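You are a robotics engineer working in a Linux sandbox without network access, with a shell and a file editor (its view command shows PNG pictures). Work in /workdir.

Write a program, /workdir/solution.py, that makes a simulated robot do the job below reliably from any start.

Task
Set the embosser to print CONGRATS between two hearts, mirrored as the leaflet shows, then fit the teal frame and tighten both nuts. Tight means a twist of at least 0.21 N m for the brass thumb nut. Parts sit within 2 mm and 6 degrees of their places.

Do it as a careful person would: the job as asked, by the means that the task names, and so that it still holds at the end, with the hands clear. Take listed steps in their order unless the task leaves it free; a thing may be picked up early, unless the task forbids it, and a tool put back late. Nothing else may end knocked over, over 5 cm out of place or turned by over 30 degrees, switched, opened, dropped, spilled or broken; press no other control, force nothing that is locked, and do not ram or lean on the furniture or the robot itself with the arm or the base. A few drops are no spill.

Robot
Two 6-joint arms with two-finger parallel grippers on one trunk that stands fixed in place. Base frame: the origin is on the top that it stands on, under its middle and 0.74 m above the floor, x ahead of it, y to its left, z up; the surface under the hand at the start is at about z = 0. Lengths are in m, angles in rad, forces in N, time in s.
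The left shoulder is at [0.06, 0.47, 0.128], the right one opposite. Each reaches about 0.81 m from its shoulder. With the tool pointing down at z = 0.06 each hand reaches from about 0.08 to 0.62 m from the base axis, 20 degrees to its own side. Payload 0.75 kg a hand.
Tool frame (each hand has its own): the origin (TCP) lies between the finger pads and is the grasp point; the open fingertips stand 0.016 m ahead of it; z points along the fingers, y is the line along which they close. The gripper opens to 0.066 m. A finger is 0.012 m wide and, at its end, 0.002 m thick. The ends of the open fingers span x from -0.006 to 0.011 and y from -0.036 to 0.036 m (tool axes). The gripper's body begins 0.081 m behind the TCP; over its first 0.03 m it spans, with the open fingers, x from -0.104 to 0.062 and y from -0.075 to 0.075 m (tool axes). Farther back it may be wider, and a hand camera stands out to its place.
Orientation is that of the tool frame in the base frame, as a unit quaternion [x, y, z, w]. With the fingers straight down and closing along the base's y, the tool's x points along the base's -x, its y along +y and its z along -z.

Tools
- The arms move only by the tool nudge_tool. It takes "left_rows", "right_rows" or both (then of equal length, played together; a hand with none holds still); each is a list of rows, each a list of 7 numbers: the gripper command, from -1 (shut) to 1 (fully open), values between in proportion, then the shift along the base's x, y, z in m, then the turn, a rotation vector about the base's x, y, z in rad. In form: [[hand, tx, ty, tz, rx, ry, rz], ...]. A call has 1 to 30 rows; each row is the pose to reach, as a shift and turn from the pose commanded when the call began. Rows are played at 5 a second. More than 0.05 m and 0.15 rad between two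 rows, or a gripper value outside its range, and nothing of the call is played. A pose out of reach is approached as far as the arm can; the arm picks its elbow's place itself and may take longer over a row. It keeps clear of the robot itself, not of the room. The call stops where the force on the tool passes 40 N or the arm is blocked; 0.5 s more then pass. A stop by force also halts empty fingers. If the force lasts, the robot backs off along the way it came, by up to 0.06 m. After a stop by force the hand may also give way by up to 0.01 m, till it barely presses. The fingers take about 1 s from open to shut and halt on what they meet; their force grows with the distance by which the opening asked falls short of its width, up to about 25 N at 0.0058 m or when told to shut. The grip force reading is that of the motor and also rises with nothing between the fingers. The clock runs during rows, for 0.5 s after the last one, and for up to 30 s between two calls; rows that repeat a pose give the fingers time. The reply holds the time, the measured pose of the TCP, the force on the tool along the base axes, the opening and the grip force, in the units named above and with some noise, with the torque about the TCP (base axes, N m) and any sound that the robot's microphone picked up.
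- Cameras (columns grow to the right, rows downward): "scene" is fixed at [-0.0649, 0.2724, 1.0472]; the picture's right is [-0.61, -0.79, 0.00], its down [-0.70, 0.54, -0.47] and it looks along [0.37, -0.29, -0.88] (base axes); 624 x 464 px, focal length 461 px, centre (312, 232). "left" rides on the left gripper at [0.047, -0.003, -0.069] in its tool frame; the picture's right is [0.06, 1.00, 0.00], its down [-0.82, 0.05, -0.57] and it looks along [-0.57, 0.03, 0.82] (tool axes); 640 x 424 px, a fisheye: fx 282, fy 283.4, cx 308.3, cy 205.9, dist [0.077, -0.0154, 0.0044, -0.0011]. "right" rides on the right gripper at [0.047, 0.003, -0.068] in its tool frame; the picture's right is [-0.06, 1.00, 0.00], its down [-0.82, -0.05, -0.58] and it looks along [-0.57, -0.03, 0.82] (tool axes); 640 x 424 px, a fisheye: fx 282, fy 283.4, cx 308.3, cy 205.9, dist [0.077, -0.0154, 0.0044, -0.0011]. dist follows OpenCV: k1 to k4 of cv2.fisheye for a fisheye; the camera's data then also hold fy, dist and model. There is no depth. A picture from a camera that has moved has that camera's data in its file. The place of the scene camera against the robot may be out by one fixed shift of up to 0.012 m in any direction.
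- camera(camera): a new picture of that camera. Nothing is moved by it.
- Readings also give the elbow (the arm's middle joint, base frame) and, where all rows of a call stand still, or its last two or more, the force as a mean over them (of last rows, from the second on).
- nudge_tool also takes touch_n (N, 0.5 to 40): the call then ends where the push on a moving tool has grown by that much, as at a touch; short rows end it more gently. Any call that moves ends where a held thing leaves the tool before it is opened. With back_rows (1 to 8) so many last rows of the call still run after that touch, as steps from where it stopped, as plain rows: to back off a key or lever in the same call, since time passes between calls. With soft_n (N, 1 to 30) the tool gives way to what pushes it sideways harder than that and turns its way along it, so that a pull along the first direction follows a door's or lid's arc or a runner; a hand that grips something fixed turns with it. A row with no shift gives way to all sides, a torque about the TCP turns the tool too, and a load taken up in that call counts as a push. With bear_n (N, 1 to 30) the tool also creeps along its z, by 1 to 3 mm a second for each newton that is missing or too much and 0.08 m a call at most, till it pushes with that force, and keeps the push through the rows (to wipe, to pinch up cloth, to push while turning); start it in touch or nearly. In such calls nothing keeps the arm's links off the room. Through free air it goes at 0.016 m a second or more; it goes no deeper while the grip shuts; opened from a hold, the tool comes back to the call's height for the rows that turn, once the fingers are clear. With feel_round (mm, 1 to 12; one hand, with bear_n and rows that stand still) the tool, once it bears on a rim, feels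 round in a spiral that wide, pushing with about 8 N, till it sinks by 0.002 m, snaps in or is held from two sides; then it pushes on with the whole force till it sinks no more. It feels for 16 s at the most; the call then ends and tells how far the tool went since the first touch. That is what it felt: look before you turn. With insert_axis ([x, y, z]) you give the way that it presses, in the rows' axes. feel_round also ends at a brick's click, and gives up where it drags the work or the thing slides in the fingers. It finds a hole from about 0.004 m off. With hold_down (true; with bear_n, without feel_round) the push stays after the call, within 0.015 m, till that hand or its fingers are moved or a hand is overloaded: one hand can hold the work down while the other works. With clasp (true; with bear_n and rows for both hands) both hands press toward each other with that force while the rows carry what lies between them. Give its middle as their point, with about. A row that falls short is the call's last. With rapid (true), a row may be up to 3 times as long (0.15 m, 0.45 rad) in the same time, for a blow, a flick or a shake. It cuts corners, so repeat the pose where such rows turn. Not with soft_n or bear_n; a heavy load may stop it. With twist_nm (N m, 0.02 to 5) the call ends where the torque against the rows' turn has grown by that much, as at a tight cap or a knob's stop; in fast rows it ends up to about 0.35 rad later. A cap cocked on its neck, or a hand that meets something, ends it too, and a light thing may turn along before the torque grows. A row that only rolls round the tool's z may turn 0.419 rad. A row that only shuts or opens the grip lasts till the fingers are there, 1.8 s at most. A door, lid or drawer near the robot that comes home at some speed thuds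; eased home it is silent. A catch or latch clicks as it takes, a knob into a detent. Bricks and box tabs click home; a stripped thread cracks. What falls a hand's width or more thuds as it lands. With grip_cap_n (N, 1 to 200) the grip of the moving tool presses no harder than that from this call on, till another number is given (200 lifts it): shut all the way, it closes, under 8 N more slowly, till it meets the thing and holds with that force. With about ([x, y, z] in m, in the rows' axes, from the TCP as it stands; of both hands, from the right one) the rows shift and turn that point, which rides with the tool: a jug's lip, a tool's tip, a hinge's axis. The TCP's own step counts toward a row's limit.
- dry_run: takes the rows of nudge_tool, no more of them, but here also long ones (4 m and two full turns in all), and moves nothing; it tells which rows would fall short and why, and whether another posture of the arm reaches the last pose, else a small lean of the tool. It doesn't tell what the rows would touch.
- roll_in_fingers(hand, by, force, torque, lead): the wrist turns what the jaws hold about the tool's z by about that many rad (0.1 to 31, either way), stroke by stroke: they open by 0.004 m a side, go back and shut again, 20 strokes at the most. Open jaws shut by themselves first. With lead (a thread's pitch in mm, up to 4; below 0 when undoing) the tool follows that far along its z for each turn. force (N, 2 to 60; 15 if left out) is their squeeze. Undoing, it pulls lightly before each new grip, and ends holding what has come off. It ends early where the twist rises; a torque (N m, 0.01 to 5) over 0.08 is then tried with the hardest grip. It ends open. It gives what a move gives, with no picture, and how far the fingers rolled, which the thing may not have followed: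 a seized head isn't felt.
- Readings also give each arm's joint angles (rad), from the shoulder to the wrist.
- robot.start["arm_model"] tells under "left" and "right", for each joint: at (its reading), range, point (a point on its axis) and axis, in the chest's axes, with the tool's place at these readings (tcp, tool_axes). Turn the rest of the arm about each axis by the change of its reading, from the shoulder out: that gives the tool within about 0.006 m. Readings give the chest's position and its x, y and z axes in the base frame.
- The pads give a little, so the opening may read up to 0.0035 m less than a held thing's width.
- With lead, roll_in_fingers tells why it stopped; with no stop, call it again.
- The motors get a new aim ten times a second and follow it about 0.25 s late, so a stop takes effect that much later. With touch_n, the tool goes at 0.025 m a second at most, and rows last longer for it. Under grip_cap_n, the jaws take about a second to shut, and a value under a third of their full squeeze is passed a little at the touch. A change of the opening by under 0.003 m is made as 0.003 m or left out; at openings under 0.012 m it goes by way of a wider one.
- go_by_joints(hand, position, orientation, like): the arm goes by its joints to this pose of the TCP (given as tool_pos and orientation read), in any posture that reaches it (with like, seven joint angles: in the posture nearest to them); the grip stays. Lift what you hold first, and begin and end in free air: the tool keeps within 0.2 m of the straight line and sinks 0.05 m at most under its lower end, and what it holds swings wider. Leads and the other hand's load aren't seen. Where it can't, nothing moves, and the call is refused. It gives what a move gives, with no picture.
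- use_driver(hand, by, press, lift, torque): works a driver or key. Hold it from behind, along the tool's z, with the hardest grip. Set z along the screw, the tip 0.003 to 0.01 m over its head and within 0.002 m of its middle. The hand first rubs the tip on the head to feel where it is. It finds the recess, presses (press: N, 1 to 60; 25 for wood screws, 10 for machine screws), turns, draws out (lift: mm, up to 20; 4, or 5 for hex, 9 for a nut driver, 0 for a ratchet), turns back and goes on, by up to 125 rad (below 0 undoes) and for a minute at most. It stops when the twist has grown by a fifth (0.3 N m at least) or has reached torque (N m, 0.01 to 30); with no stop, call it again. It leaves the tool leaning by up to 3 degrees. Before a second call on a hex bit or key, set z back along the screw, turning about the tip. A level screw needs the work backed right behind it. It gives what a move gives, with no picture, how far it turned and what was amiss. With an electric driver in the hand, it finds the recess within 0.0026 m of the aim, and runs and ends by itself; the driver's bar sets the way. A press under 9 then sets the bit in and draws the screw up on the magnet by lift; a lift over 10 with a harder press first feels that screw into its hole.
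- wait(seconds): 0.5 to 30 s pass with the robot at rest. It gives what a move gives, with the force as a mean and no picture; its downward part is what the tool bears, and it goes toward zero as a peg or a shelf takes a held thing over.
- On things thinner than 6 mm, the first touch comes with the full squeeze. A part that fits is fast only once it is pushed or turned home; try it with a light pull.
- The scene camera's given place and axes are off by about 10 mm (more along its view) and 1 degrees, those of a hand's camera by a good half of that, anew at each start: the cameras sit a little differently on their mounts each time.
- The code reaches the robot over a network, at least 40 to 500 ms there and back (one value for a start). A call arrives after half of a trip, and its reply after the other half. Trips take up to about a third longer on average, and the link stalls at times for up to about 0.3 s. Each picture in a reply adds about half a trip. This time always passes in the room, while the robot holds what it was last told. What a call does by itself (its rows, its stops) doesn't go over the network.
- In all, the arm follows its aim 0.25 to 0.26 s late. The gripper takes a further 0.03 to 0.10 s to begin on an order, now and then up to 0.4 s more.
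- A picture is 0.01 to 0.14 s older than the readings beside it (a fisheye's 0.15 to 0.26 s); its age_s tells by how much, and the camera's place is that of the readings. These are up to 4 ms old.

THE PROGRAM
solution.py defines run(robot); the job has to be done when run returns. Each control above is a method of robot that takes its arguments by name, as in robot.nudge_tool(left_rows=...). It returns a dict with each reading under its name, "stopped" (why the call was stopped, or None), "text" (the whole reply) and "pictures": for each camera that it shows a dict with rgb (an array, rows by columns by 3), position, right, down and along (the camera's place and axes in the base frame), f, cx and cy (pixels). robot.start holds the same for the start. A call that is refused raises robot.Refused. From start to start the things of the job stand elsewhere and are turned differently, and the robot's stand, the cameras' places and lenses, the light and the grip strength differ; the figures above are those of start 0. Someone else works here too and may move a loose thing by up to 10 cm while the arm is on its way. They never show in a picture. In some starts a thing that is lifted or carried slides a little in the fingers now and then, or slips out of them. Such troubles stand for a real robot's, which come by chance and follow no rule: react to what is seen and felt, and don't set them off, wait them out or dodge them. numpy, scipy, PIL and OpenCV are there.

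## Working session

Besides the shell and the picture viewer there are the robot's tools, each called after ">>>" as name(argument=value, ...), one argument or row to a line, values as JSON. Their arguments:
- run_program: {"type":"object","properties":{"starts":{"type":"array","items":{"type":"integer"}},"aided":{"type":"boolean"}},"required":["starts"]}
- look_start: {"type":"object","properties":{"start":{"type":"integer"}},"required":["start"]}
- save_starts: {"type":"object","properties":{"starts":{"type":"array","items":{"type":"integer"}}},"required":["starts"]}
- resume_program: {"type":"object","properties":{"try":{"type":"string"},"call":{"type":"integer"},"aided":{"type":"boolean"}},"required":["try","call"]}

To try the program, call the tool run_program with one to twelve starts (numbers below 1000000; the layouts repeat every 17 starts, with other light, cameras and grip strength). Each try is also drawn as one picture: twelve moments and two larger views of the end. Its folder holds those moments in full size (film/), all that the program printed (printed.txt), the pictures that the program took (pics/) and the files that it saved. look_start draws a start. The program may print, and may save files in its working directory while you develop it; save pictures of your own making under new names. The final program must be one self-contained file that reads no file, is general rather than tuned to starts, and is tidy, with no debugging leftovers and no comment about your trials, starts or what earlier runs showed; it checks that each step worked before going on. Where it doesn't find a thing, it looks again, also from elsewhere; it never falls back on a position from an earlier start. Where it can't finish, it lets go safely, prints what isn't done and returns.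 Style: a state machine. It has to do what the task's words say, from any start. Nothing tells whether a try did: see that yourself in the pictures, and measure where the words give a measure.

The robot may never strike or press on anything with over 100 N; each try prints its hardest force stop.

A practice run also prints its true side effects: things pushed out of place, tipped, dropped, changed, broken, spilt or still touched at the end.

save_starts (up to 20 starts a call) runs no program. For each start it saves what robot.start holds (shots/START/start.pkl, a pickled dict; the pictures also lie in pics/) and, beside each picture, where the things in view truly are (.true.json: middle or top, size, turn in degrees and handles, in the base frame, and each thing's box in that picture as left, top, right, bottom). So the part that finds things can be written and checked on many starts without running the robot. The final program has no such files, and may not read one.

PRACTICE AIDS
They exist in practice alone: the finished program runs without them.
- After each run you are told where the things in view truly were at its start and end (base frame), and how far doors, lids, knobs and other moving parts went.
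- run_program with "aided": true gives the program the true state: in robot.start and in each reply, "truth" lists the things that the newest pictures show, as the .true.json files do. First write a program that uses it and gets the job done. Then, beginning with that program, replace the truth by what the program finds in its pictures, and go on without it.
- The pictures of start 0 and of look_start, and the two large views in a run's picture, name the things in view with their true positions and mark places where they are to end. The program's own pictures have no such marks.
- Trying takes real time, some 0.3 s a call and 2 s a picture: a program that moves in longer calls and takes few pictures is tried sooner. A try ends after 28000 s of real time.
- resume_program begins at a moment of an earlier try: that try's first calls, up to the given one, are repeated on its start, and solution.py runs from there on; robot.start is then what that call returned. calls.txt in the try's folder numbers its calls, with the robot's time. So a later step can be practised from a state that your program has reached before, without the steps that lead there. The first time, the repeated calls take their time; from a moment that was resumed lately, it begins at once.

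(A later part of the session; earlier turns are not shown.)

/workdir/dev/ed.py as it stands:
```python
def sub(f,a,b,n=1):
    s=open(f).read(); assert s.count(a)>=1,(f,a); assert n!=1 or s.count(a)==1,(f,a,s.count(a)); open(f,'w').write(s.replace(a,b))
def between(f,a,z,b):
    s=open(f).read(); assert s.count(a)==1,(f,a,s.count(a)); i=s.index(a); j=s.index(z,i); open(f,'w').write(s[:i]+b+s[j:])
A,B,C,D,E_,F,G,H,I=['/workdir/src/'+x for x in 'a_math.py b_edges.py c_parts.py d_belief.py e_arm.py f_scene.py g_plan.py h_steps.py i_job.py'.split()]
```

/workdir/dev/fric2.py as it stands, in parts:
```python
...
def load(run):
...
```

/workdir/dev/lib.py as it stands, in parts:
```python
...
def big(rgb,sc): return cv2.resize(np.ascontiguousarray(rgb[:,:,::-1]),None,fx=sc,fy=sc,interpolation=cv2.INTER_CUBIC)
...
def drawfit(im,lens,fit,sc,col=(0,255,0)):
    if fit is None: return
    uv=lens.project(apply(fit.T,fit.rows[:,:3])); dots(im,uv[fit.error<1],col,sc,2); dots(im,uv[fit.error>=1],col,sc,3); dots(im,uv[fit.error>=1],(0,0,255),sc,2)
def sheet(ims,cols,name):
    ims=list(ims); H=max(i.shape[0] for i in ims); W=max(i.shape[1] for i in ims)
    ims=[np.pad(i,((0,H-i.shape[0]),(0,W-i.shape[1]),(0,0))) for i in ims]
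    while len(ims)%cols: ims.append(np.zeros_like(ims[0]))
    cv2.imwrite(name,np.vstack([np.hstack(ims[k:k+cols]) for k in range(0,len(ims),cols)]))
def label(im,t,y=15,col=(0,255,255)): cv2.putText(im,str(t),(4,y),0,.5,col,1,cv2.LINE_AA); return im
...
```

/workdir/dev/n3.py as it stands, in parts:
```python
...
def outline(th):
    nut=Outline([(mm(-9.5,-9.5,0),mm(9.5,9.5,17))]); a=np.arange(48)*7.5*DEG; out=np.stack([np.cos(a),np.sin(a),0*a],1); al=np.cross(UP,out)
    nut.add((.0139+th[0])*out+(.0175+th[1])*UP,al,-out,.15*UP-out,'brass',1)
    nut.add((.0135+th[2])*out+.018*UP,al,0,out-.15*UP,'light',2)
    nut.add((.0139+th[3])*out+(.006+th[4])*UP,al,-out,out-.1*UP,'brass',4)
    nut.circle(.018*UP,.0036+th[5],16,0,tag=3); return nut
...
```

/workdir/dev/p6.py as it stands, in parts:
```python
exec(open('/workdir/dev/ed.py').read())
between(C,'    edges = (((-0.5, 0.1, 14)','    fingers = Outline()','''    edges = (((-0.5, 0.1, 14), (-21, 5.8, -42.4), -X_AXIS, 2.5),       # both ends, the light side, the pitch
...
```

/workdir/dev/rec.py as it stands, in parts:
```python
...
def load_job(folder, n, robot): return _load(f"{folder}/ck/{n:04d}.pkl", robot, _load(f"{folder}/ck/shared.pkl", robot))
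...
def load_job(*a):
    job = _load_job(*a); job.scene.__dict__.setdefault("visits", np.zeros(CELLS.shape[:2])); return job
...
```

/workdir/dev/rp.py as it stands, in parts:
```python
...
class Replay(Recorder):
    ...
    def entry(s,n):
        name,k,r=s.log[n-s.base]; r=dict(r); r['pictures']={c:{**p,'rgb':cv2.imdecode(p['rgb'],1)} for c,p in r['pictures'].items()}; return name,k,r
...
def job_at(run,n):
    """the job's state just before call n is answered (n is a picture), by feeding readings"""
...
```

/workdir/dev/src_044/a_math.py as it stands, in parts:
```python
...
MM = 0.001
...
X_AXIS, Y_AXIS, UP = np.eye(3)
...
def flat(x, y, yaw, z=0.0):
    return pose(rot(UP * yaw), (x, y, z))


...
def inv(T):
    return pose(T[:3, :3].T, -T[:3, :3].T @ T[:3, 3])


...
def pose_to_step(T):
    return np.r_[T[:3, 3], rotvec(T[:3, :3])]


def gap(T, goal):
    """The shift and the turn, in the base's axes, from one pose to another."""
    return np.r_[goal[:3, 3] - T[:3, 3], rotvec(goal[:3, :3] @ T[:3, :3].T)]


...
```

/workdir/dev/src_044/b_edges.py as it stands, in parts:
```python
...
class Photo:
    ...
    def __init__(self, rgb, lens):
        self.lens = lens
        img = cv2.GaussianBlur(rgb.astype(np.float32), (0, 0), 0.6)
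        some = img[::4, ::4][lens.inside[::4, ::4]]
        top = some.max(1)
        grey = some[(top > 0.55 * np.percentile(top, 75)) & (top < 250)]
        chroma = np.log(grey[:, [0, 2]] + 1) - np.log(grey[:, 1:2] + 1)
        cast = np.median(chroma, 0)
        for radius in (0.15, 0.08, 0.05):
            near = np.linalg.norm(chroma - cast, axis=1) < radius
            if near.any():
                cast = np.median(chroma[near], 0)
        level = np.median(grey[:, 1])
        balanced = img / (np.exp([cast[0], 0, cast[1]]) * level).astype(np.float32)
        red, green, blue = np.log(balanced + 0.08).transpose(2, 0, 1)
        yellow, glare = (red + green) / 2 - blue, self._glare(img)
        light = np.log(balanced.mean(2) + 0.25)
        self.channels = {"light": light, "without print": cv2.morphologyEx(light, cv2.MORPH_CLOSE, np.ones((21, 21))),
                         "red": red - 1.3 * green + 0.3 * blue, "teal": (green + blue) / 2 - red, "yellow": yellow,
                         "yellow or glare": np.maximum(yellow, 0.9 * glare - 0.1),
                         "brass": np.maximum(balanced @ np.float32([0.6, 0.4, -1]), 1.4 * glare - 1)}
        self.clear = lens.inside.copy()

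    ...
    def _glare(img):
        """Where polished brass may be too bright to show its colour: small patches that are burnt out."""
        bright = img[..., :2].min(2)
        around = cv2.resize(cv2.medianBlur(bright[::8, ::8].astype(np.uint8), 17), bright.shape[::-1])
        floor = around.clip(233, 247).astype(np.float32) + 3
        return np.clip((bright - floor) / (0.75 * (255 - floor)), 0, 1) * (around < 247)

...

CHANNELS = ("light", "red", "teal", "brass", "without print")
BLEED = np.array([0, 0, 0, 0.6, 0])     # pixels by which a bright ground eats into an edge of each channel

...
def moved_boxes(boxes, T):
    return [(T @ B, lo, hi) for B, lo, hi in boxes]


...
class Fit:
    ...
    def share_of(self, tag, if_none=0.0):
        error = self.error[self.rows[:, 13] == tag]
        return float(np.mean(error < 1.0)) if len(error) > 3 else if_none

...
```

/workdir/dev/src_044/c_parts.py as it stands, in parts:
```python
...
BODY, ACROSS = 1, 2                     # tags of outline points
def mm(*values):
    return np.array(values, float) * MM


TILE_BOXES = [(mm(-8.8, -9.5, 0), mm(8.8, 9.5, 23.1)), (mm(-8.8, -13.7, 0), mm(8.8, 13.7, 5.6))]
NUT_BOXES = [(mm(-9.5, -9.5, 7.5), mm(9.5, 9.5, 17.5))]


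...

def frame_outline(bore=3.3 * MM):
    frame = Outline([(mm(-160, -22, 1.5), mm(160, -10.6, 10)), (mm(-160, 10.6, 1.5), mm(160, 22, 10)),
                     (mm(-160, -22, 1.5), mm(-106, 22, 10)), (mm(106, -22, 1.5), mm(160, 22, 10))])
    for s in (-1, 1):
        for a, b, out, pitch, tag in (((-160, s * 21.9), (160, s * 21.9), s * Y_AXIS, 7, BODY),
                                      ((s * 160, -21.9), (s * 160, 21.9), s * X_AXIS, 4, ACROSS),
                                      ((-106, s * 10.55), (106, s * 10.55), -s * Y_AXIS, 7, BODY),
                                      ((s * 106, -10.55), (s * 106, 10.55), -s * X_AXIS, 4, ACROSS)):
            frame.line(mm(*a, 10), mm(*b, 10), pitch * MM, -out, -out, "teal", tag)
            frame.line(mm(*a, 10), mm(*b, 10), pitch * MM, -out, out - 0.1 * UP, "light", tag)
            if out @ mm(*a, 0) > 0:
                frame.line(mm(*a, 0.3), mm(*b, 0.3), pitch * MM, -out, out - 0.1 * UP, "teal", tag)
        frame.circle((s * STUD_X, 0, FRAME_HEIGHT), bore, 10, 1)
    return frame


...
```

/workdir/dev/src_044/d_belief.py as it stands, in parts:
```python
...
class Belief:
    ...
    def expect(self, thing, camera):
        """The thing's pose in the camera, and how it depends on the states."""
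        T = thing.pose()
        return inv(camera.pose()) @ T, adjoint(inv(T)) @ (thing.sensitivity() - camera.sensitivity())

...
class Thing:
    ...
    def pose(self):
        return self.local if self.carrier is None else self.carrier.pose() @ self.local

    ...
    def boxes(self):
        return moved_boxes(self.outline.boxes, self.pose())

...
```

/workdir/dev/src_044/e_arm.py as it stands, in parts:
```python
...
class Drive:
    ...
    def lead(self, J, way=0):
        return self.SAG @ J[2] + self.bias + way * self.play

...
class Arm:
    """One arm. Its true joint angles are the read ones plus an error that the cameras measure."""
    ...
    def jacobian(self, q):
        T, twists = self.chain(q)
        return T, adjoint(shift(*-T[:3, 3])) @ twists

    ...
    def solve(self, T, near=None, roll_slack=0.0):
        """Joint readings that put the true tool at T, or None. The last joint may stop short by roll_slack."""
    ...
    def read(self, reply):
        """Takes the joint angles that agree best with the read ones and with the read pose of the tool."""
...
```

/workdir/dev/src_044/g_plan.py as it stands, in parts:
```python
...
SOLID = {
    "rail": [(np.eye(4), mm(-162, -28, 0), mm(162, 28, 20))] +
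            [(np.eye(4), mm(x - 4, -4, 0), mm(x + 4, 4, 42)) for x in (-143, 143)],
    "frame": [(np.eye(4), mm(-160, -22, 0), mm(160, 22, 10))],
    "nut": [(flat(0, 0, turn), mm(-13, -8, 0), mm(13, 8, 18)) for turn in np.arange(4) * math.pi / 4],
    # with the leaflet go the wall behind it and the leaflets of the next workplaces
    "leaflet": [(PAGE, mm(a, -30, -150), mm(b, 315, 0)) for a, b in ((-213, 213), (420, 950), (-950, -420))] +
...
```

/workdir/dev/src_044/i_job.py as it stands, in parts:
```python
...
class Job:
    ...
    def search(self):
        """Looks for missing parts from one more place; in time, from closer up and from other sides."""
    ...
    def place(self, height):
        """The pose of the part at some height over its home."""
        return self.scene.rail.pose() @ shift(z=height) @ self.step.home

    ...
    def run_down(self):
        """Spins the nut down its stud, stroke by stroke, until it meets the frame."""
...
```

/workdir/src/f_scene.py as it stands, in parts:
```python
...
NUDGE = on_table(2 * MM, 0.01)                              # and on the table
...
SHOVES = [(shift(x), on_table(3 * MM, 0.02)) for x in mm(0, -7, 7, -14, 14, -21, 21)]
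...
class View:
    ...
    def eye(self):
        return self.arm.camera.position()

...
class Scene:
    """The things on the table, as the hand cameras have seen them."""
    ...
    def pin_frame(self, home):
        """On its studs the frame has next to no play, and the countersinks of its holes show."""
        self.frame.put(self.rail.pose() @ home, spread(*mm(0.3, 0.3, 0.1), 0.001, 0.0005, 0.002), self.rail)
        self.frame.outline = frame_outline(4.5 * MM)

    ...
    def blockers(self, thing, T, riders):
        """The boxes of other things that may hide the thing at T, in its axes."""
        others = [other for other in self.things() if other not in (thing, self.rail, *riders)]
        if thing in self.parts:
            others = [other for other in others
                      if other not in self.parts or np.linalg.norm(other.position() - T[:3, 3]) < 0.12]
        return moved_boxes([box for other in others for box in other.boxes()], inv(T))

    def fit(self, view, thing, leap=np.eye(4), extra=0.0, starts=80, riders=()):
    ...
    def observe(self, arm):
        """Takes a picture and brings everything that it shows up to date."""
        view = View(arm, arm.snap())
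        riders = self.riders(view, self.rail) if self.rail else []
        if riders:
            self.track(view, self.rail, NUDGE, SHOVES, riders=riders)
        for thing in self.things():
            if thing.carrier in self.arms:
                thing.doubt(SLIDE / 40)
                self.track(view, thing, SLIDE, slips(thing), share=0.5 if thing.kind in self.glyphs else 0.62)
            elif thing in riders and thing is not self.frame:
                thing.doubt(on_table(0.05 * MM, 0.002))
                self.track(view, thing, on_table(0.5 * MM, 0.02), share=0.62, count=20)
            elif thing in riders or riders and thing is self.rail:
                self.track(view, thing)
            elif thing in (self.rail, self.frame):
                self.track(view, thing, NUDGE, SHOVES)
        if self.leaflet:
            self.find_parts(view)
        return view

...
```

View /workdir/dev/a.png

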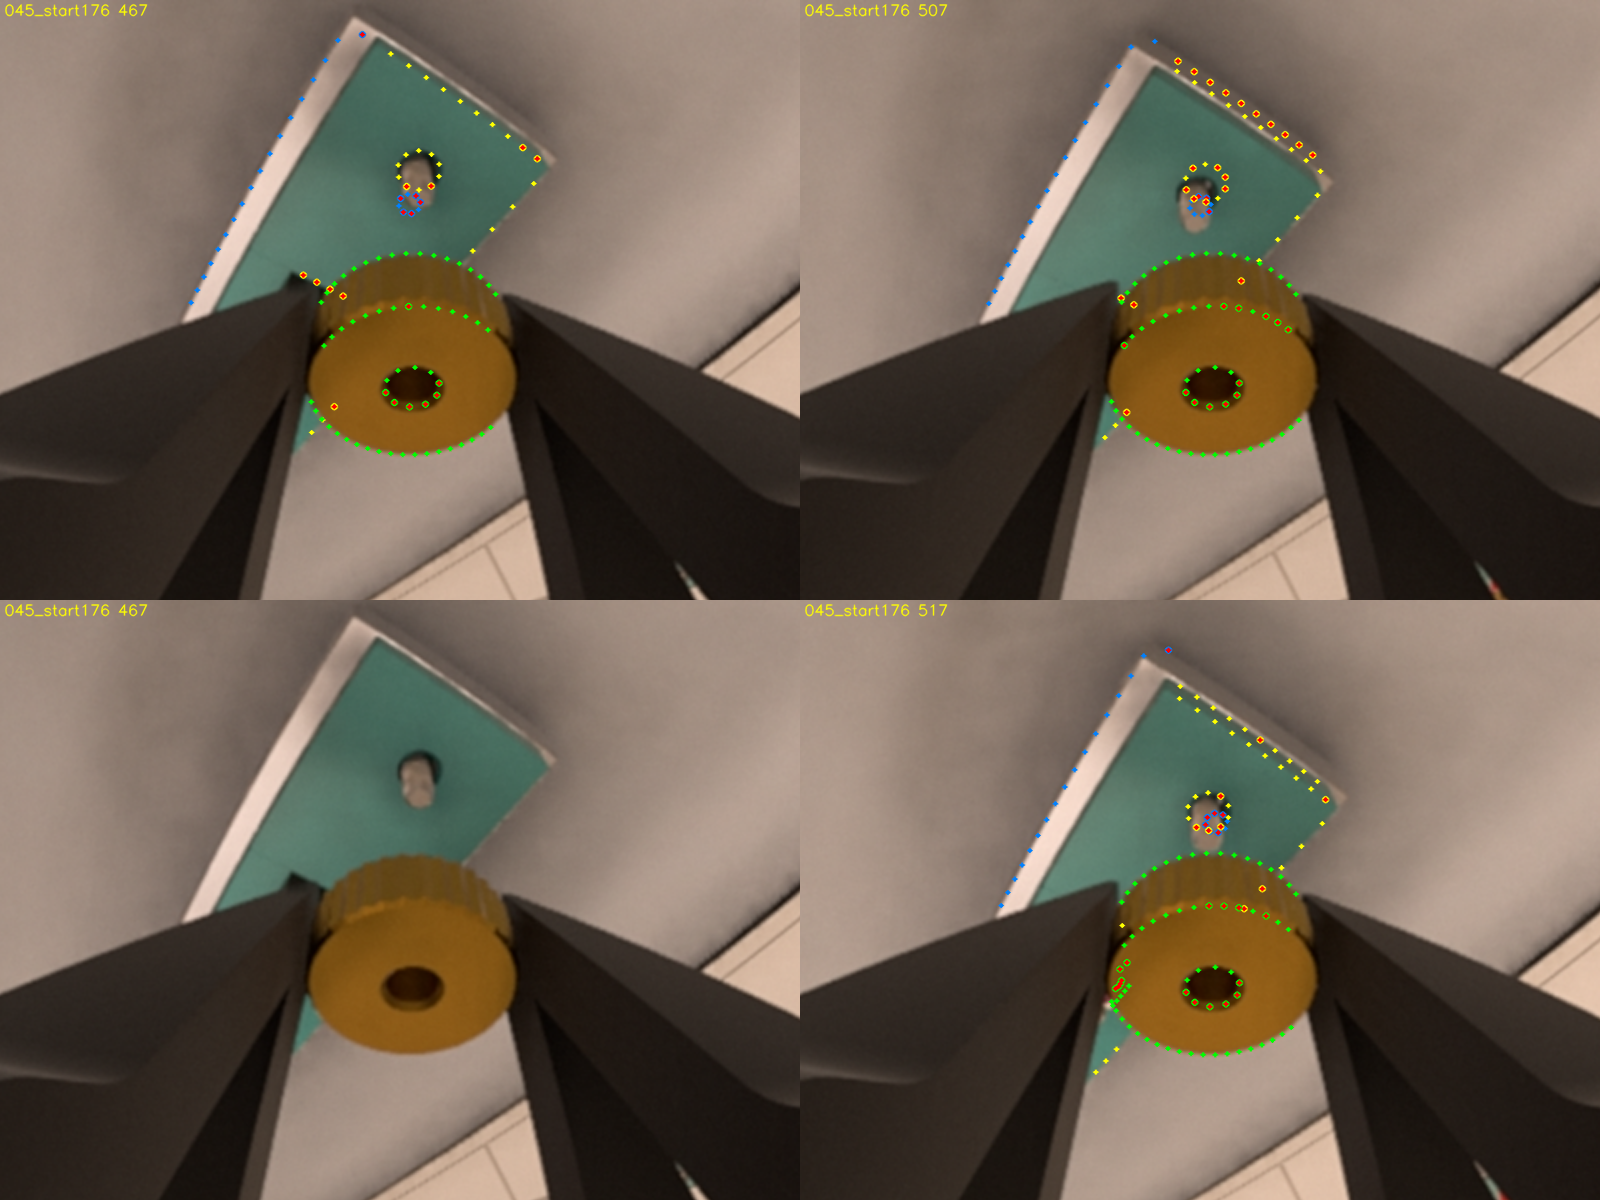

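```bash
cd /workdir; cat > dev/t107.py <<'E'
__name__='x'; exec(open('/workdir/dev/rp.py').read())
np.set_printoptions(precision=1,suppress=True,linewidth=200)
fit=Scene.fit; ON=[0]; FITS=[]
def f(s,view,thing,leap=np.eye(4),extra=0.0,starts=80,riders=()):
    r=fit(s,view,thing,leap,extra,starts,riders)
    if ON[0] and riders and r and abs(leap[0,3])<1e-6:
        T,H=s.belief.expect(thing,view.arm.camera); ch=r.rows[:,12]
        print('   joint %d/%d'%(r.count,len(r.error)),'across %.2f'%r.share_of(ACROSS,1),pose_to_step(inv(T)@r.T)*1e3,{CHANNELS[int(c)]:'%d/%d'%((r.error[ch==c]<1).sum(),(ch==c).sum()) for c in np.unique(ch)},[x.kind for x in riders]); FITS.append(r)
    return r
Scene.fit=f
ims=[]
for run,ns in (('045_start176',(467,477,507,517,519,523)),('044_start172',(542,544))):
    for n in ns:
        ON[0]=0; job,R,arm=job_at(run,n); ON[0]=1; print(run,n); FITS.clear(); job.scene.observe(arm)
        if n in (467,507,519,544):
            im=big(R.entry(n)[2]['pictures'][arm.side]['rgb'],2); drawfit(im,arm.lens,FITS[0],2,(0,255,255)); ims.append(label(im[:700,240:1040].copy(),f'{run} {n}'))
sheet(ims,2,'/workdir/dev/a.png')
E
python3 dev/t107.py; grep stroke runs/045_start176/trace.txt | tail -25 | cut -c1-70 | sed 's/   stroke//g' | tr '\n' '|'
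```

```text
045_start176 467
   joint 47/89 across 0.73 [-3.3  1.4  0.9  1.3  2.6  3.1] {'light': '40/70', 'red': '1/7', 'teal': '6/12'} ['frame', 'S', '♥', 'T']
   joint 47/89 across 0.73 [-3.2  1.4  1.   1.   1.7  3.1] {'light': '40/70', 'red': '1/7', 'teal': '6/12'} ['frame', 'S', '♥', 'T']
045_start176 477
   joint 38/77 across 0.32 [ 6.1  1.3  1.8  1.4  0.2 -0.5] {'light': '32/60', 'teal': '6/17'} ['frame', 'S', '♥', 'T']
   joint 39/77 across 0.32 [ 6.1  1.2  1.7  1.1  0.8 -0.7] {'light': '33/60', 'teal': '6/17'} ['frame', 'S', '♥', 'T']
045_start176 507
   joint 44/86 across 0.42 [ 3.6  1.9  2.3  3.7 -1.  -0. ] {'light': '36/67', 'teal': '8/19'} ['frame', 'S', '♥', 'T']
   joint 44/87 across 0.42 [ 3.6  1.9  2.1  3.3 -0.5 -0.3] {'light': '36/68', 'teal': '8/19'} ['frame', 'S', '♥', 'T']
045_start176 517
   joint 39/91 across 0.34 [3.7 2.3 1.8 2.9 0.2 1.3] {'light': '32/67', 'red': '0/5', 'teal': '7/19'} ['frame', 'S', '♥', 'T']
   joint 39/91 across 0.34 [3.7 2.3 1.8 2.6 0.5 1.3] {'light': '32/67', 'red': '0/5', 'teal': '7/19'} ['frame', 'S', '♥', 'T']
045_start176 519
   joint 49/75 across 0.31 [-1.5  0.4  1.   0.   0.8  1.4] {'light': '34/49', 'red': '6/6', 'teal': '9/20'} ['frame', 'S', '♥']
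   joint 49/75 across 0.31 [-1.5  0.4  1.  -0.   0.9  1.5] {'light': '34/49', 'red': '6/6', 'teal': '9/20'} ['frame', 'S', '♥']
045_start176 523
   joint 46/73 across 0.31 [-0.2  0.6  0.2 -1.1  0.6  1.8] {'light': '31/47', 'red': '6/6', 'teal': '9/20'} ['frame', 'S', '♥']
   joint 47/74 across 0.31 [-0.2  0.5  0.2 -1.   0.4  1.3] {'light': '32/48', 'red': '6/6', 'teal': '9/20'} ['frame', 'S', '♥']
044_start172 542
   joint 93/122 across 0.71 [-1.6  0.3  1.4 -2.6  1.9  1.2] {'light': '88/97', 'teal': '5/25'} ['frame', '♥', 'T', 'S']
   joint 93/122 across 0.71 [-1.6  0.3  1.4 -2.8  1.6  1.2] {'light': '88/97', 'teal': '5/25'} ['frame', '♥', 'T', 'S']
044_start172 544
   joint 41/76 across 0.32 [-0.  -0.3  0.5 -2.4  0.1 -1.4] {'light': '32/53', 'teal': '9/23'} ['frame', '♥', 'T', 'S']
   joint 43/76 across 0.39 [-0.  -0.3  0.5 -2.4  0.  -1.6] {'light': '34/53', 'teal': '9/23'} ['frame', '♥', 'T', 'S']
 538 3.0 0.1 False [ 0.6 -0.2 20.4] h 4.35| 544 3.0 0.1 False [ 0.5 -0.3 19. ] h 3.50| 556 3.0 0.1 False [ 1.7  0.2 16.3] h 2.48| 566 3.0 0.1 False [-0.4 -0.2 20.2] h 1.81| 578 3.0 0.1 False [ 1.1 -1.7 13. ] h 1.22| 590 3.0 0.1 False [-1.2 -0.7 18.8] h 0.58| 602 2.2 0.1 False [-1.  -1.4 16.7] h 0.14| 608 2.2 0.1 False [-0.  -0.8 21.6] h -0.18| 612 2.2 0.1 False [-0.9 -0.8 19.9] h -0.38| 618 2.2 0.1 False [ 1.3 -0.2 20.1] h -0.56| 624 2.2 0.1 False [-1.5 -0.1 20.2] h -0.83| 630 2.2 0.1 False [-0.8  0.7 20.5] h -1.09| 638 2.2 0.1 False [-1.4 -0.  21.5] h -1.32| 642 2.2 0.1 False [ 0.5 -0.4 19.3] h -1.57| 646 2.2 0.1 False [-0.  -1.3 20. ] h -1.88| 652 2.2 0.1 True [-1.2  0.4 20. ] h -2.09| 662 0.6 0.4 False [ 1.5 -1.  21.5] h -2.19| 666 0.6 0.4 False [ 1.9  1.1 20.9] h -2.30| 676 0.6 0.4 False [ 1.3 -0.4 21.8] h -2.40| 686 0.6 0.4 False [ 0.9 -0.2 21.9] h -2.48| 692 0.6 0.4 False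 [ 2.3  0.  20. ] h -2.58| 698 0.6 0.4 False [ 1.9 -0.  21.1] h -2.59| 706 0.6 0.4 False [ 1.9 -0.3 20.2] h -2.60| 718 0.6 0.28 False [-0.2 -1.2 24. ] h -2.74| 728 0.6 0.28 True [ 3.3 -1.2 20.9] h -2.73|
```

View /workdir/dev/a.png

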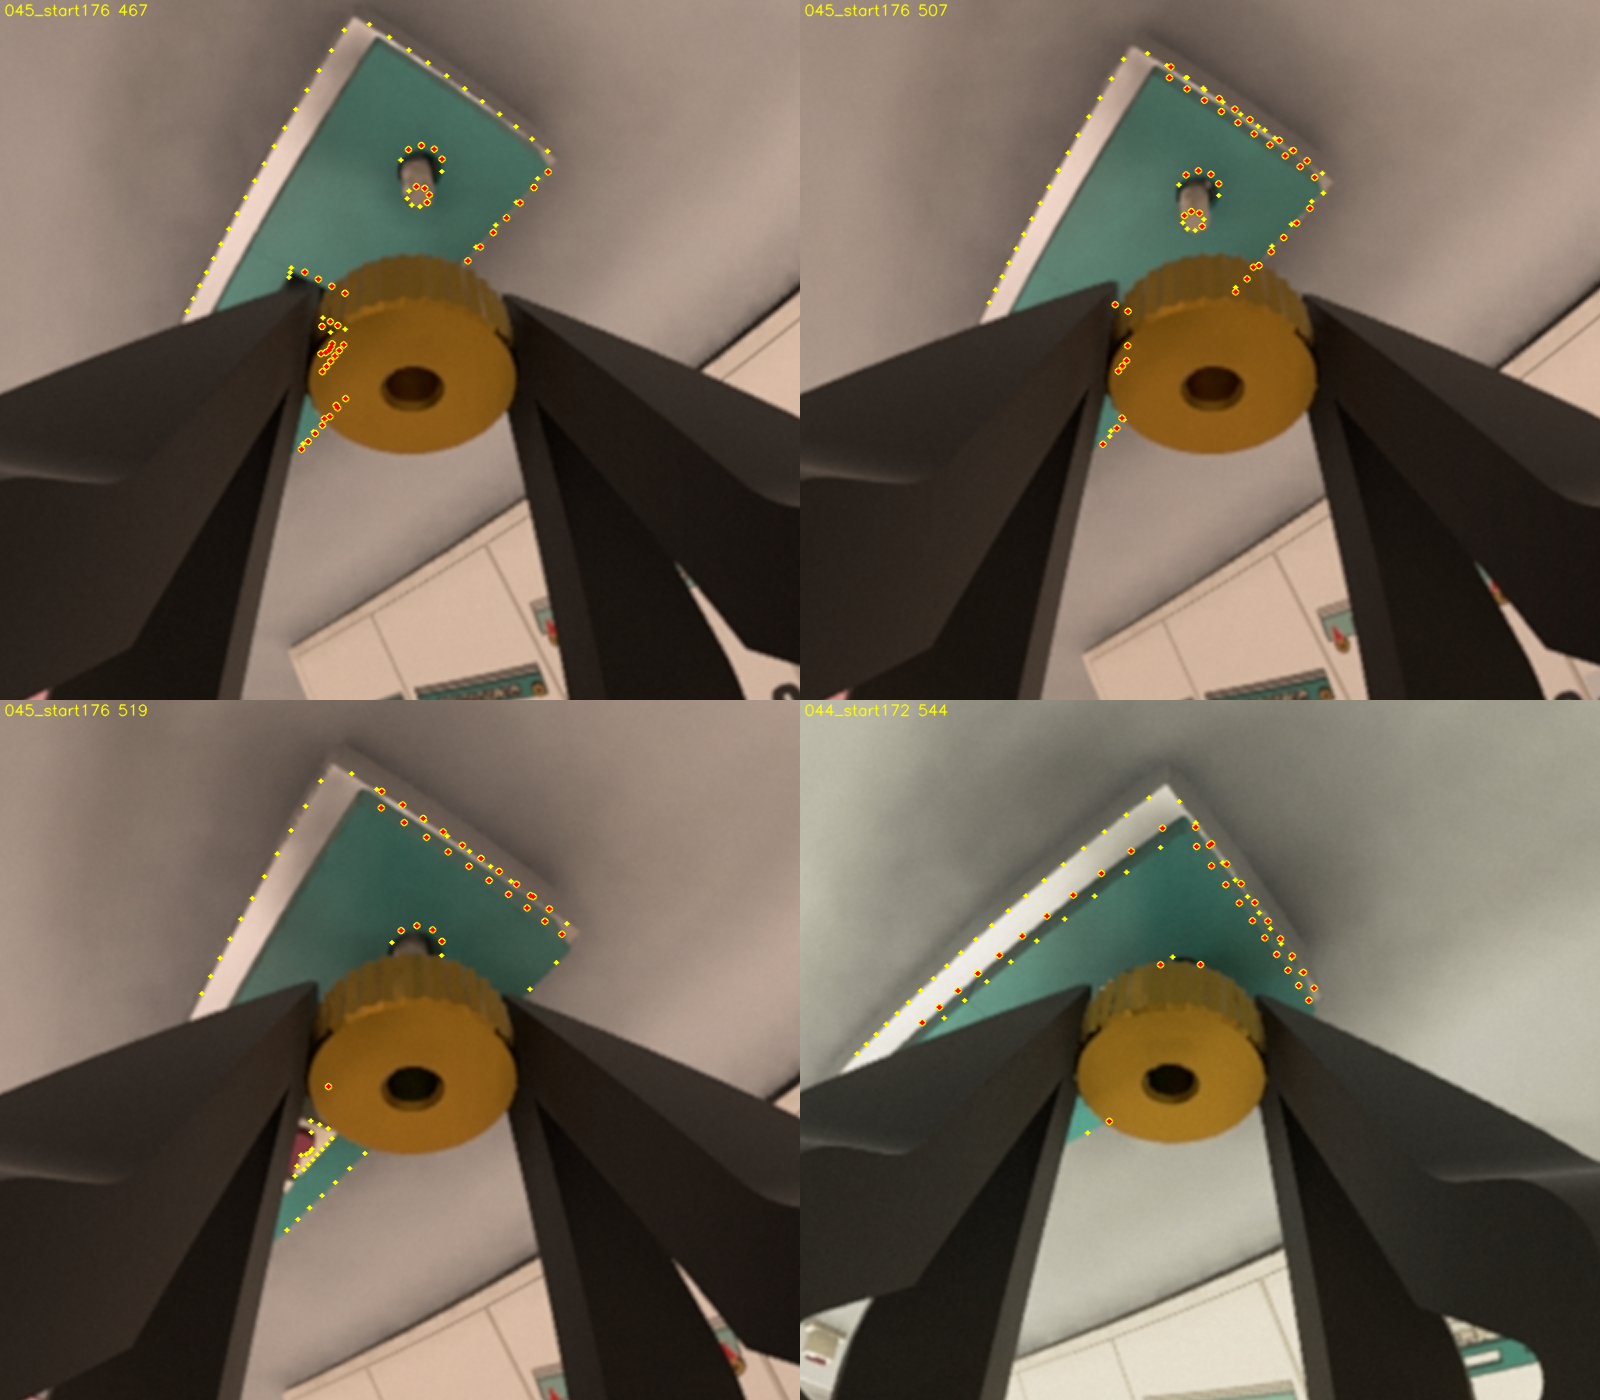

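```bash
cd /workdir; python3 - <<'E'
import glob,re,numpy as np
for d in sorted(glob.glob('runs/04[3-5]_start*')):
    a=np.array([[float(x) for x in re.search(r'\[(.*?)\]',l)[1].split()] for l in open(d+'/trace.txt') if ' stroke ' in l])
    bad=(np.abs(a[:,2]-20)>2.2).sum(); side=(np.abs(a[:,1])>2).sum()
    if bad or side: print(d[5:],'strokes',len(a),'z off',bad,np.sort(a[:,2])[[0,-1]],'y off',side)
E
cat > dev/t108.py <<'E'
__name__='x'; exec(open('/workdir/dev/rp.py').read())
np.set_printoptions(precision=1,suppress=True,linewidth=200)
run='045_start176'; R=Replay(run); R.n=527; job=load_job(f'/workdir/runs/{run}',527,R); R.stop=600
g=Arm.glide
def glide(s,T,*a,**k):
    b=gap(s.pose(),T)*1e3; q=s.q; goal=s.solve(T,s.q); g(s,T,*a,**k)
    if R.n>540: print(R.n,'miss',b[:3],'->',gap(s.pose(),T)[:3]*1e3,'want',(goal-q)[:5]*1e3,'got',(s.q-q)[:5]*1e3,'aim-q-lead',(s.aim-s.q-s.drive.lead(s.jacobian(s.q)[1]))[:5]*1e3)
Arm.glide=glide
rl=Arm.relax
def relax(s):
    q=s.q; rl(s)
    if R.n>540: print(R.n,'     relax',(s.q-q)[:5]*1e3,'at_rest',s.at_rest[:5]*1e3,'play',s.drive.play[:5]*1e3)
Arm.relax=relax
try: job.run_down()
except Done: pass
print(job.arm.q)
E
python3 dev/t108.py | cut -c1-200
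```

```text
043_start136 strokes 45 z off 0 [18.6 21.6] y off 1
043_start141 strokes 45 z off 0 [18.6 21.6] y off 1
043_start146 strokes 45 z off 3 [17.1 22.3] y off 0
043_start147 strokes 44 z off 1 [18.9 23.2] y off 0
043_start155 strokes 44 z off 2 [17.1 22.8] y off 0
043_start159 strokes 45 z off 1 [18.8 23.3] y off 0
044_start162 strokes 53 z off 1 [17.7 21.8] y off 0
044_start163 strokes 44 z off 1 [18.7 24.4] y off 0
044_start166 strokes 44 z off 1 [16.8 20.9] y off 0
044_start168 strokes 98 z off 1 [17.4 21.3] y off 15
044_start169 strokes 45 z off 2 [18.8 24.1] y off 0
044_start172 strokes 52 z off 2 [19. 23.] y off 0
045_start176 strokes 47 z off 4 [13. 24.] y off 0
045_start179 strokes 45 z off 0 [18.5 21.5] y off 1
045_start182 strokes 44 z off 1 [19.  23.9] y off 0
045_start186 strokes 45 z off 2 [16.  22.4] y off 0
045_start189 strokes 47 z off 2 [17.7 22.5] y off 0
545 miss [-0.3  0.8 -3.3] -> [-0.5 -0.2  3. ] want [ -0.1 -14.6  39.2   3.8 -36.8] got [  0.6  -1.   23.2   0.6 -27.8] aim-q-lead [ -0.8 -22.8  19.6   4.6  -8.4]
546      relax [-0.3 -0.5 10.4 -0.3 -8. ] at_rest [  1.4   2.9  14.8   1.6 -13.8] play [ 4.2 11.   7.2  1.4  1.5]
547 miss [-0.4  0.3  5.9] -> [0.6 0.9 5.4] want [ -0.5 -13.1   5.6   3.8  -1. ] got [-0.  -0.5 -0.4  2.1  6.2] aim-q-lead [ -0.4 -23.6  13.2   3.1  -7.2]
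548      relax [ 0.2 -0.3  0.3 -0.9 -4.2] at_rest [  1.4   2.9  14.8   1.6 -13.8] play [ 4.2 11.   7.2  1.4  1.5]
549 miss [0.1 0.4 5.4] -> [1.4 1.4 4.7] want [ -0.6 -12.3   5.8   2.7  -2.9] got [ 0.3 -7.1 11.7  1.1 -1.4] aim-q-lead [ -0.9 -14.8   2.1   3.   -3.8]
550      relax [ -0.7  -2.3  15.6   1.1 -15.4] at_rest [  1.4   2.9  14.8   1.6 -13.8] play [ 4.2 11.1  7.2  1.4  1.5]
551 miss [1.2 1.5 8. ] -> [ 1.1  0.5 -0.9] want [ -0.2  -2.8 -21.4   0.8  14. ] got [  0.8  -6.7 -17.    0.9  16.5] aim-q-lead [ -1.   -7.8 -11.3  -0.   -0.2]
552      relax [  0.   -1.6  19.5   0.3 -17.7] at_rest [  1.4   2.9  14.8   1.6 -13.8] play [ 4.2 11.1  7.3  1.4  1.4]
557 miss [-2.9 -1.4  3.9] -> [ 1.5 -1.   1.3] want [  3.1 -23.7  32.2  -2.  -11.1] got [  6.8 -18.9  27.4  -3.4  -7.3] aim-q-lead [  1.8 -15.1  11.3  -0.3  -4.6]
558      relax [ 0.5 -0.7  2.1 -0.3 -2.6] at_rest [-3.1  4.9 -5.  -1.4  4.5] play [ 4.2 11.1  7.2  1.4  1.4]
559 miss [ 1.6 -1.3  1.5] -> [-0.1  0.   0.7] want [-4.2 -4.1  2.6  1.7 -1.3] got [-3.8  0.3 -3.3 -0.1  3.4] aim-q-lead [ -4.6 -15.5  13.2   3.3  -4.7]
560      relax [ -0.3   6.  -31.2   0.3  22.3] at_rest [-3.1  4.9 -5.  -1.4  4.5] play [ 4.2 11.1  7.2  1.4  1.4]
561 miss [-1.3 -1.2 -5.3] -> [-0.5 -0.5  0.7] want [ -0.2 -10.3  37.2   1.6 -26.9] got [  0.1  -0.6  21.    0.4 -16.5] aim-q-lead [ -0.3 -19.9  21.5   2.6 -10.5]
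562      relax [ 0.   0.3 -2.6 -0.7  3.9] at_rest [-3.1  4.9 -5.  -1.4  4.5] play [ 4.2 11.1  7.2  1.4  1.4]
567 miss [-1.4 -1.5 -4.7] -> [-0.6 -0.6  1.2] want [  0.4 -15.1  44.4  -0.2 -31.2] got [  0.2  -8.1  35.2  -0.1 -28. ] aim-q-lead [  0.2 -17.2  15.5  -0.2  -4.3]
568      relax [-0.1  0.1  0.9 -0.  -1. ] at_rest [ -2.3   1.   20.7  -2.7 -14. ] play [ 4.2 11.2  7.2  1.4  1.4]
569 miss [-0.7 -0.6  1.5] -> [-0.4 -0.4  1.3] want [ 0.3 -7.1  8.4 -0.1 -2.1] got [ 0.4 -0.7  0.7 -0.6  1. ] aim-q-lead [ -0.  -17.5  14.9   0.5  -4.6]
570      relax [ 0.  -0.2  0.7 -5.  -7.2] at_rest [ -2.3   1.   20.7  -2.7 -14. ] play [ 4.2 11.2  7.2  1.4  1.4]
571 miss [-2.  -0.8  1.4] -> [-0.7  1.3  2.2] want [-0.1 -6.1  7.   5.5  4.1] got [-1.  -4.2 10.6  1.4  2.3] aim-q-lead [  1.  -12.7   3.9   5.5   3. ]
572      relax [-0.1 -0.   1.   0.3 -5.8] at_rest [ -2.3   1.   20.7  -2.7 -14. ] play [ 4.2 11.2  7.2  1.4  1.4]
573 miss [-1.3  0.6  2.5] -> [-1.   0.4  1.6] want [ 1.1 -1.8 -4.7  3.8  7.6] got [ 0.7  0.1 -3.  -0.2  3.7] aim-q-lead [  0.4 -13.1  -8.9   5.5   5.4]
574      relax [ -0.6  -5.3  29.1   0.6 -21.5] at_rest [ -2.3   1.   20.7  -2.7 -14. ] play [ 4.2 11.2  7.2  1.4  1.4]
579 miss [-1.5  2.6  4.1] -> [-0.5  1.6  2.3] want [  3.4   0.2 -14.3   4.2  10.1] got [ 2.5  0.5 -7.   0.   6.8] aim-q-lead [  5.1  -0.6 -13.9   5.6   4.5]
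580      relax [ -0.2  -1.    5.8   0.1 -12.5] at_rest [-1.   9.5 -3.1 -3.1 -2.4] play [ 4.2 11.2  7.2  1.4  1.4]
581 miss [-1.3  0.6  3.4] -> [-1.6 -0.  -3.1] want [  1.1   0.8 -13.1   4.1  15.8] got [  0.1   1.4 -24.3   0.6  22.7] aim-q-lead [ 1.  -0.1  3.1  4.9 -4.8]
582      relax [ -0.2  -0.3   3.3  -0.9 -10.2] at_rest [-1.   9.5 -3.1 -3.1 -2.4] play [ 4.2 11.2  7.2  1.4  1.4]
583 miss [-2.7 -0.9 -2.3] -> [ 0.   0.1 -2.4] want [ 1.2 -0.2  8.   4.3  3.3] got [-0.  -0.2  0.1  7.6 12.1] aim-q-lead [ 1.1  0.4 14.1 -0.8 -6.7]
584      relax [ 0.3  0.4 -3.7 -4.6 -7.1] at_rest [-1.   9.5 -3.1 -3.1 -2.4] play [ 4.2 11.2  7.2  1.4  1.4]
585 miss [-1.9 -1.2 -3.3] -> [-0.6  0.7  1.4] want [ 0.9 -0.3 11.6  1.3 -1.8] got [-0.5 -0.7 17.2  0.5 -6.7] aim-q-lead [1.4 0.2 2.  0.8 3.1]
586      relax [ 0.   0.3 -0.2 -0.3 -5.2] at_rest [-1.   9.5 -3.1 -3.1 -2.4] play [ 4.2 11.2  7.2  1.4  1.4]
591 miss [-1.5  1.6  2. ] -> [-2.   0.5  0.5] want [ 2.4 -2.1 -2.6  4.   2. ] got [ 0.5 -2.3 -0.3  0.  -4.3] aim-q-lead [  6.1 -11.3  -8.8   5.3   7.2]
592      relax [-0.1 -1.6  7.5  0.2 -9.4] at_rest [-0.2  8.8 -3.5  0.4 -2.2] play [ 4.2 11.2  7.2  1.4  1.4]
593 miss [-2.2  0.2  1.8] -> [-1.5  0.6  1.9] want [ 2.   1.8 -9.7  3.7 15.7] got [ 0.6  0.   0.3 -0.2  3.1] aim-q-lead [  5.5  13.  -17.2   5.3  14. ]
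594      relax [-0.1 -0.1 -0.5  0.5  1.7] at_rest [-0.2  8.8 -3.5  0.4 -2.2] play [ 4.2 11.2  7.2  1.4  1.4]
595 miss [-1.3  0.7  1.7] -> [-1.7 -0.  -0.3] want [ 1.4  1.9 -9.5  3.5 10.9] got [ 0.2  0.9 -8.7  0.2  4.9] aim-q-lead [ 1.2 12.3 -8.   4.6  6.9]
596      relax [ -0.    6.  -18.6  -0.8   9. ] at_rest [-0.2  8.8 -3.5  0.4 -2.2] play [ 4.2 11.2  7.2  1.4  1.4]
597 miss [-3.  -1.4 -2.5] -> [-1.3  1.   1.3] want [ 1.2 -5.  17.9  4.  -2.9] got [-0.2 -3.6 19.8 -0.1 -5.8] aim-q-lead [  1.4 -12.6   5.4   5.5   1.2]
598      relax [  0.   -1.    9.6   0.2 -12.5] at_rest [-0.2  8.8 -3.5  0.4 -2.2] play [ 4.2 11.2  7.2  1.4  1.4]
[ 0.9  0.9  0.7 -0.1  1.5 -0.6]
```

```bash
cd /workdir; cat > dev/t109.py <<'E'
__name__='x'; exec(open('/workdir/dev/rp.py').read())
import multiprocessing as mp
np.set_printoptions(precision=2,suppress=True,linewidth=200)
Scene.find_parts=lambda s,v:None
track=Scene.track; REC=[]
def t(s,view,thing,*a,**k):
    track(s,view,thing,*a,**k)
    if k.get('riders'):
        f=view.attempts[thing]
        if f:
            teal=f.rows[:,12]==2; REC.append((f.share,f.count,(f.error[teal]<1).sum(),teal.sum()))
Scene.track=t
old=Scene.blockers
def solid(s,thing,T,riders):
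    out=old(s,thing,T,riders)
    for o in s.parts:
        if o.kind=='nut' and o is not thing and o.carrier in s.arms: out+=moved_boxes(moved_boxes(SOLID['nut'],o.pose()),inv(T))
    return out
def episodes(run):
    L=[l.split() for l in open(f'runs/{run}/trace.txt') if l[0]!=' ']; out=[]
    for i,w in enumerate(L):
        if w[2]=='carry' and 'nut' in w and L[i+1][2] in('seat','find_rail'):
            j=i+2 if L[i+1][2]=='seat' else i+1
            out.append((int(w[0]),int(L[j][0]),L[j][2]=='release'))
    return out
def go(run):
    R=Replay(run); res=[]
    for a,b,ok in episodes(run):
        row=[]
        for variant,bleed in ((0,0),(1,0),(1,0.6),(1,1.1)):
            Scene.blockers=solid if variant else old; BLEED[2]=bleed; REC.clear()
            R.n=a; job=load_job(f'/workdir/runs/{run}',a,R); job.step.home=job.step.homes[0]
            for i in range(a+1,b+1):
                nm,kw,r=R.entry(i); R.n=i
                if nm=='camera': R.n=i-1; job.scene.observe(job.arm)
                elif nm=='nudge_tool': job.arm.read(r)
            rec=np.array(REC); off=(inv(job.place(0))@job.part.pose())[:2,3]*1e3*(np.sign(job.step.home[0,3]),1)
            row.append([rec[:,0].min(),rec[:,0].mean(),rec[:,2].sum()/max(rec[:,3].sum(),1),*off])
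        res.append((run,a,ok,np.array(row)))
    return res
runs=[os.path.basename(d) for d in sorted(glob.glob('/workdir/runs/04[45]_start*'))]
with mp.Pool(2) as p: res=sum(p.map(go,runs),[])
pickle.dump(res,open('dev/t109.pkl','wb'))
A=np.array([r[3] for r in res]); ok=np.array([r[2] for r in res])
print(len(res)); print('min share pct 0/10/50',np.percentile(A[:,:,0],[0,10,50],axis=0)); print('below .55',(A[:,:,0]<.55).sum(0)); print('teal',A[:,:,2].mean(0))
print('offset mean',A[ok][:,:,3:].mean(0).tolist(),'rms',np.sqrt((A[ok][:,:,3:]**2).mean(0)).round(2).tolist())
for r in res:
    if r[3][0,0]<.6: print(r[0],r[1],r[2],r[3][:,0])
E
time timeout 560 python3 dev/t109.py
```

```text
Traceback (most recent call last):
  File "/workdir/dev/t109.py", line 42, in <module>
    with mp.Pool(2) as p: res=sum(p.map(go,runs),[])
                                  ~~~~~^^^^^^^^^
_pickle.PicklingError: Can't pickle <function go at 0x7f574e3618a0>: import of module 'x' failed

real	0m0.495s
user	0m0.613s
sys	0m0.069s
```

```bash
cd /workdir; python3 - <<'E'
s=open('dev/t109.py').read()
s=s.replace("with mp.Pool(2) as p: res=sum(p.map(go,runs),[])\npickle.dump(res,open('dev/t109.pkl','wb'))",
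"""if len(sys.argv)>1:
    pickle.dump(sum(map(go,runs[int(sys.argv[1])::2]),[]),open(f'dev/t109_{sys.argv[1]}.pkl','wb')); sys.exit()
res=sum((pickle.load(open(f'dev/t109_{k}.pkl','rb')) for k in (0,1)),[])""")
open('dev/t109.py','w').write(s)
E
export OMP_NUM_THREADS=1 OPENBLAS_NUM_THREADS=1; time (timeout 540 python3 dev/t109.py 0 & timeout 540 python3 dev/t109.py 1; wait); python3 dev/t109.py
```

```text
55
min share pct 0/10/50 [[0.41 0.52 0.54 0.53]
 [0.53 0.63 0.63 0.65]
 [0.77 0.77 0.78 0.76]]
below .55 [9 3 1 2]
teal [0.86 0.89 0.91 0.83]
offset mean [[0.15362412401707584, -0.038993757347039144], [0.14609363330733574, -0.03575709852959158], [-0.12333186480482154, -0.02693218888889214], [-0.3189098123826943, -0.01639778664766269]] rms [[0.46, 0.34], [0.47, 0.34], [0.42, 0.35], [0.52, 0.37]]
045_start176 465 False [0.53 0.7  0.73 0.82]
045_start176 475 False [0.49 0.69 0.69 0.69]
045_start176 485 False [0.5  0.69 0.71 0.71]
045_start176 495 False [0.41 0.54 0.56 0.53]
045_start176 505 False [0.51 0.61 0.61 0.62]
045_start176 515 True [0.48 0.64 0.67 0.66]
044_start163 473 True [0.52 0.54 0.54 0.53]
044_start172 540 False [0.54 0.56 0.62 0.72]
044_start172 553 True [0.54 0.52 0.62 0.67]
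real	3m42.869s
user	6m58.972s
sys	0m3.424s
```

```bash
cd /workdir; cp -r src dev/src_045; python3 - <<'E'
exec(open('dev/ed.py').read())
sub(B,'''        yellow, glare = (red + green) / 2 - blue, self._glare(img)
''','''        yellow, teal, glare = (red + green) / 2 - blue, (green + blue) / 2 - red, self._glare(img)
''')
sub(B,'''"red": red - 1.3 * green + 0.3 * blue, "teal": (green + blue) / 2 - red, "yellow": yellow,''',
      '''"red": red - 1.3 * green + 0.3 * blue, "teal": teal, "teal on white": teal, "yellow": yellow,''')
sub(B,'''CHANNELS = ("light", "red", "teal", "brass", "without print")
BLEED = np.array([0, 0, 0, 0.6, 0])     # pixels''','''CHANNELS = ("light", "red", "teal", "brass", "without print", "teal on white")
BLEED = np.array([0, 0, 0, 0.6, 0, 0.6])    # pixels''')
sub(C,'''NUT_BOXES = [(mm(-9.5, -9.5, 7.5), mm(9.5, 9.5, 17.5))]
''','''NUT_BOXES = [(mm(-9.5, -9.5, 7.5), mm(9.5, 9.5, 17.5))]         # within the nut; the next ones enclose it
NUT_SOLID = [(flat(0, 0, turn), mm(-13, -8, 0), mm(13, 8, 18)) for turn in np.arange(4) * math.pi / 4]
''')
sub(C,'def frame_outline(bore=3.3 * MM):','def frame_outline(bore=3.3 * MM, teal="teal"):')
sub(C,'-out, -out, "teal", tag)','-out, -out, teal, tag)')
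sub(C,'out - 0.1 * UP, "teal", tag)','out - 0.1 * UP, teal, tag)')
sub(G,'''    "nut": [(flat(0, 0, turn), mm(-13, -8, 0), mm(13, 8, 18)) for turn in np.arange(4) * math.pi / 4],
''','''    "nut": NUT_SOLID,
''')
sub(F,'frame_outline(4.5 * MM)','frame_outline(4.5 * MM, "teal on white")')
sub(F,'''        return moved_boxes([box for other in others for box in other.boxes()], inv(T))
''','''        return [box for other in others
                for box in moved_boxes(NUT_SOLID if other.kind == "nut" else other.outline.boxes, inv(T) @ other.pose())]
''')
sub(F,'self.track(view, self.rail, NUDGE, SHOVES, riders=riders)','self.track(view, self.rail, NUDGE, SHOVES, share=0.5, riders=riders)')
E
awk 'length>120 {print FILENAME": "FNR": "length}' src/*.py; grep -n "frame_outline\|outline = " src/*.py
```

```text
src/f_scene.py: 254: 121
src/c_parts.py:42:def frame_outline(bore=3.3 * MM, teal="teal"):
src/c_parts.py:161:        self.outline = self._body()
src/d_belief.py:51:        self.belief, self.kind, self.outline = belief, kind, outline
src/f_scene.py:217:        self.frame.outline = frame_outline(4.5 * MM, "teal on white")
src/f_scene.py:259:        outline = thing.outline
src/f_scene.py:261:            outline = outline.joined(rider.outline, rider.local)
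src/f_scene.py:341:        frame = self.frame or Thing(self.belief, "frame", frame_outline(), np.eye(4), np.eye(6))
```

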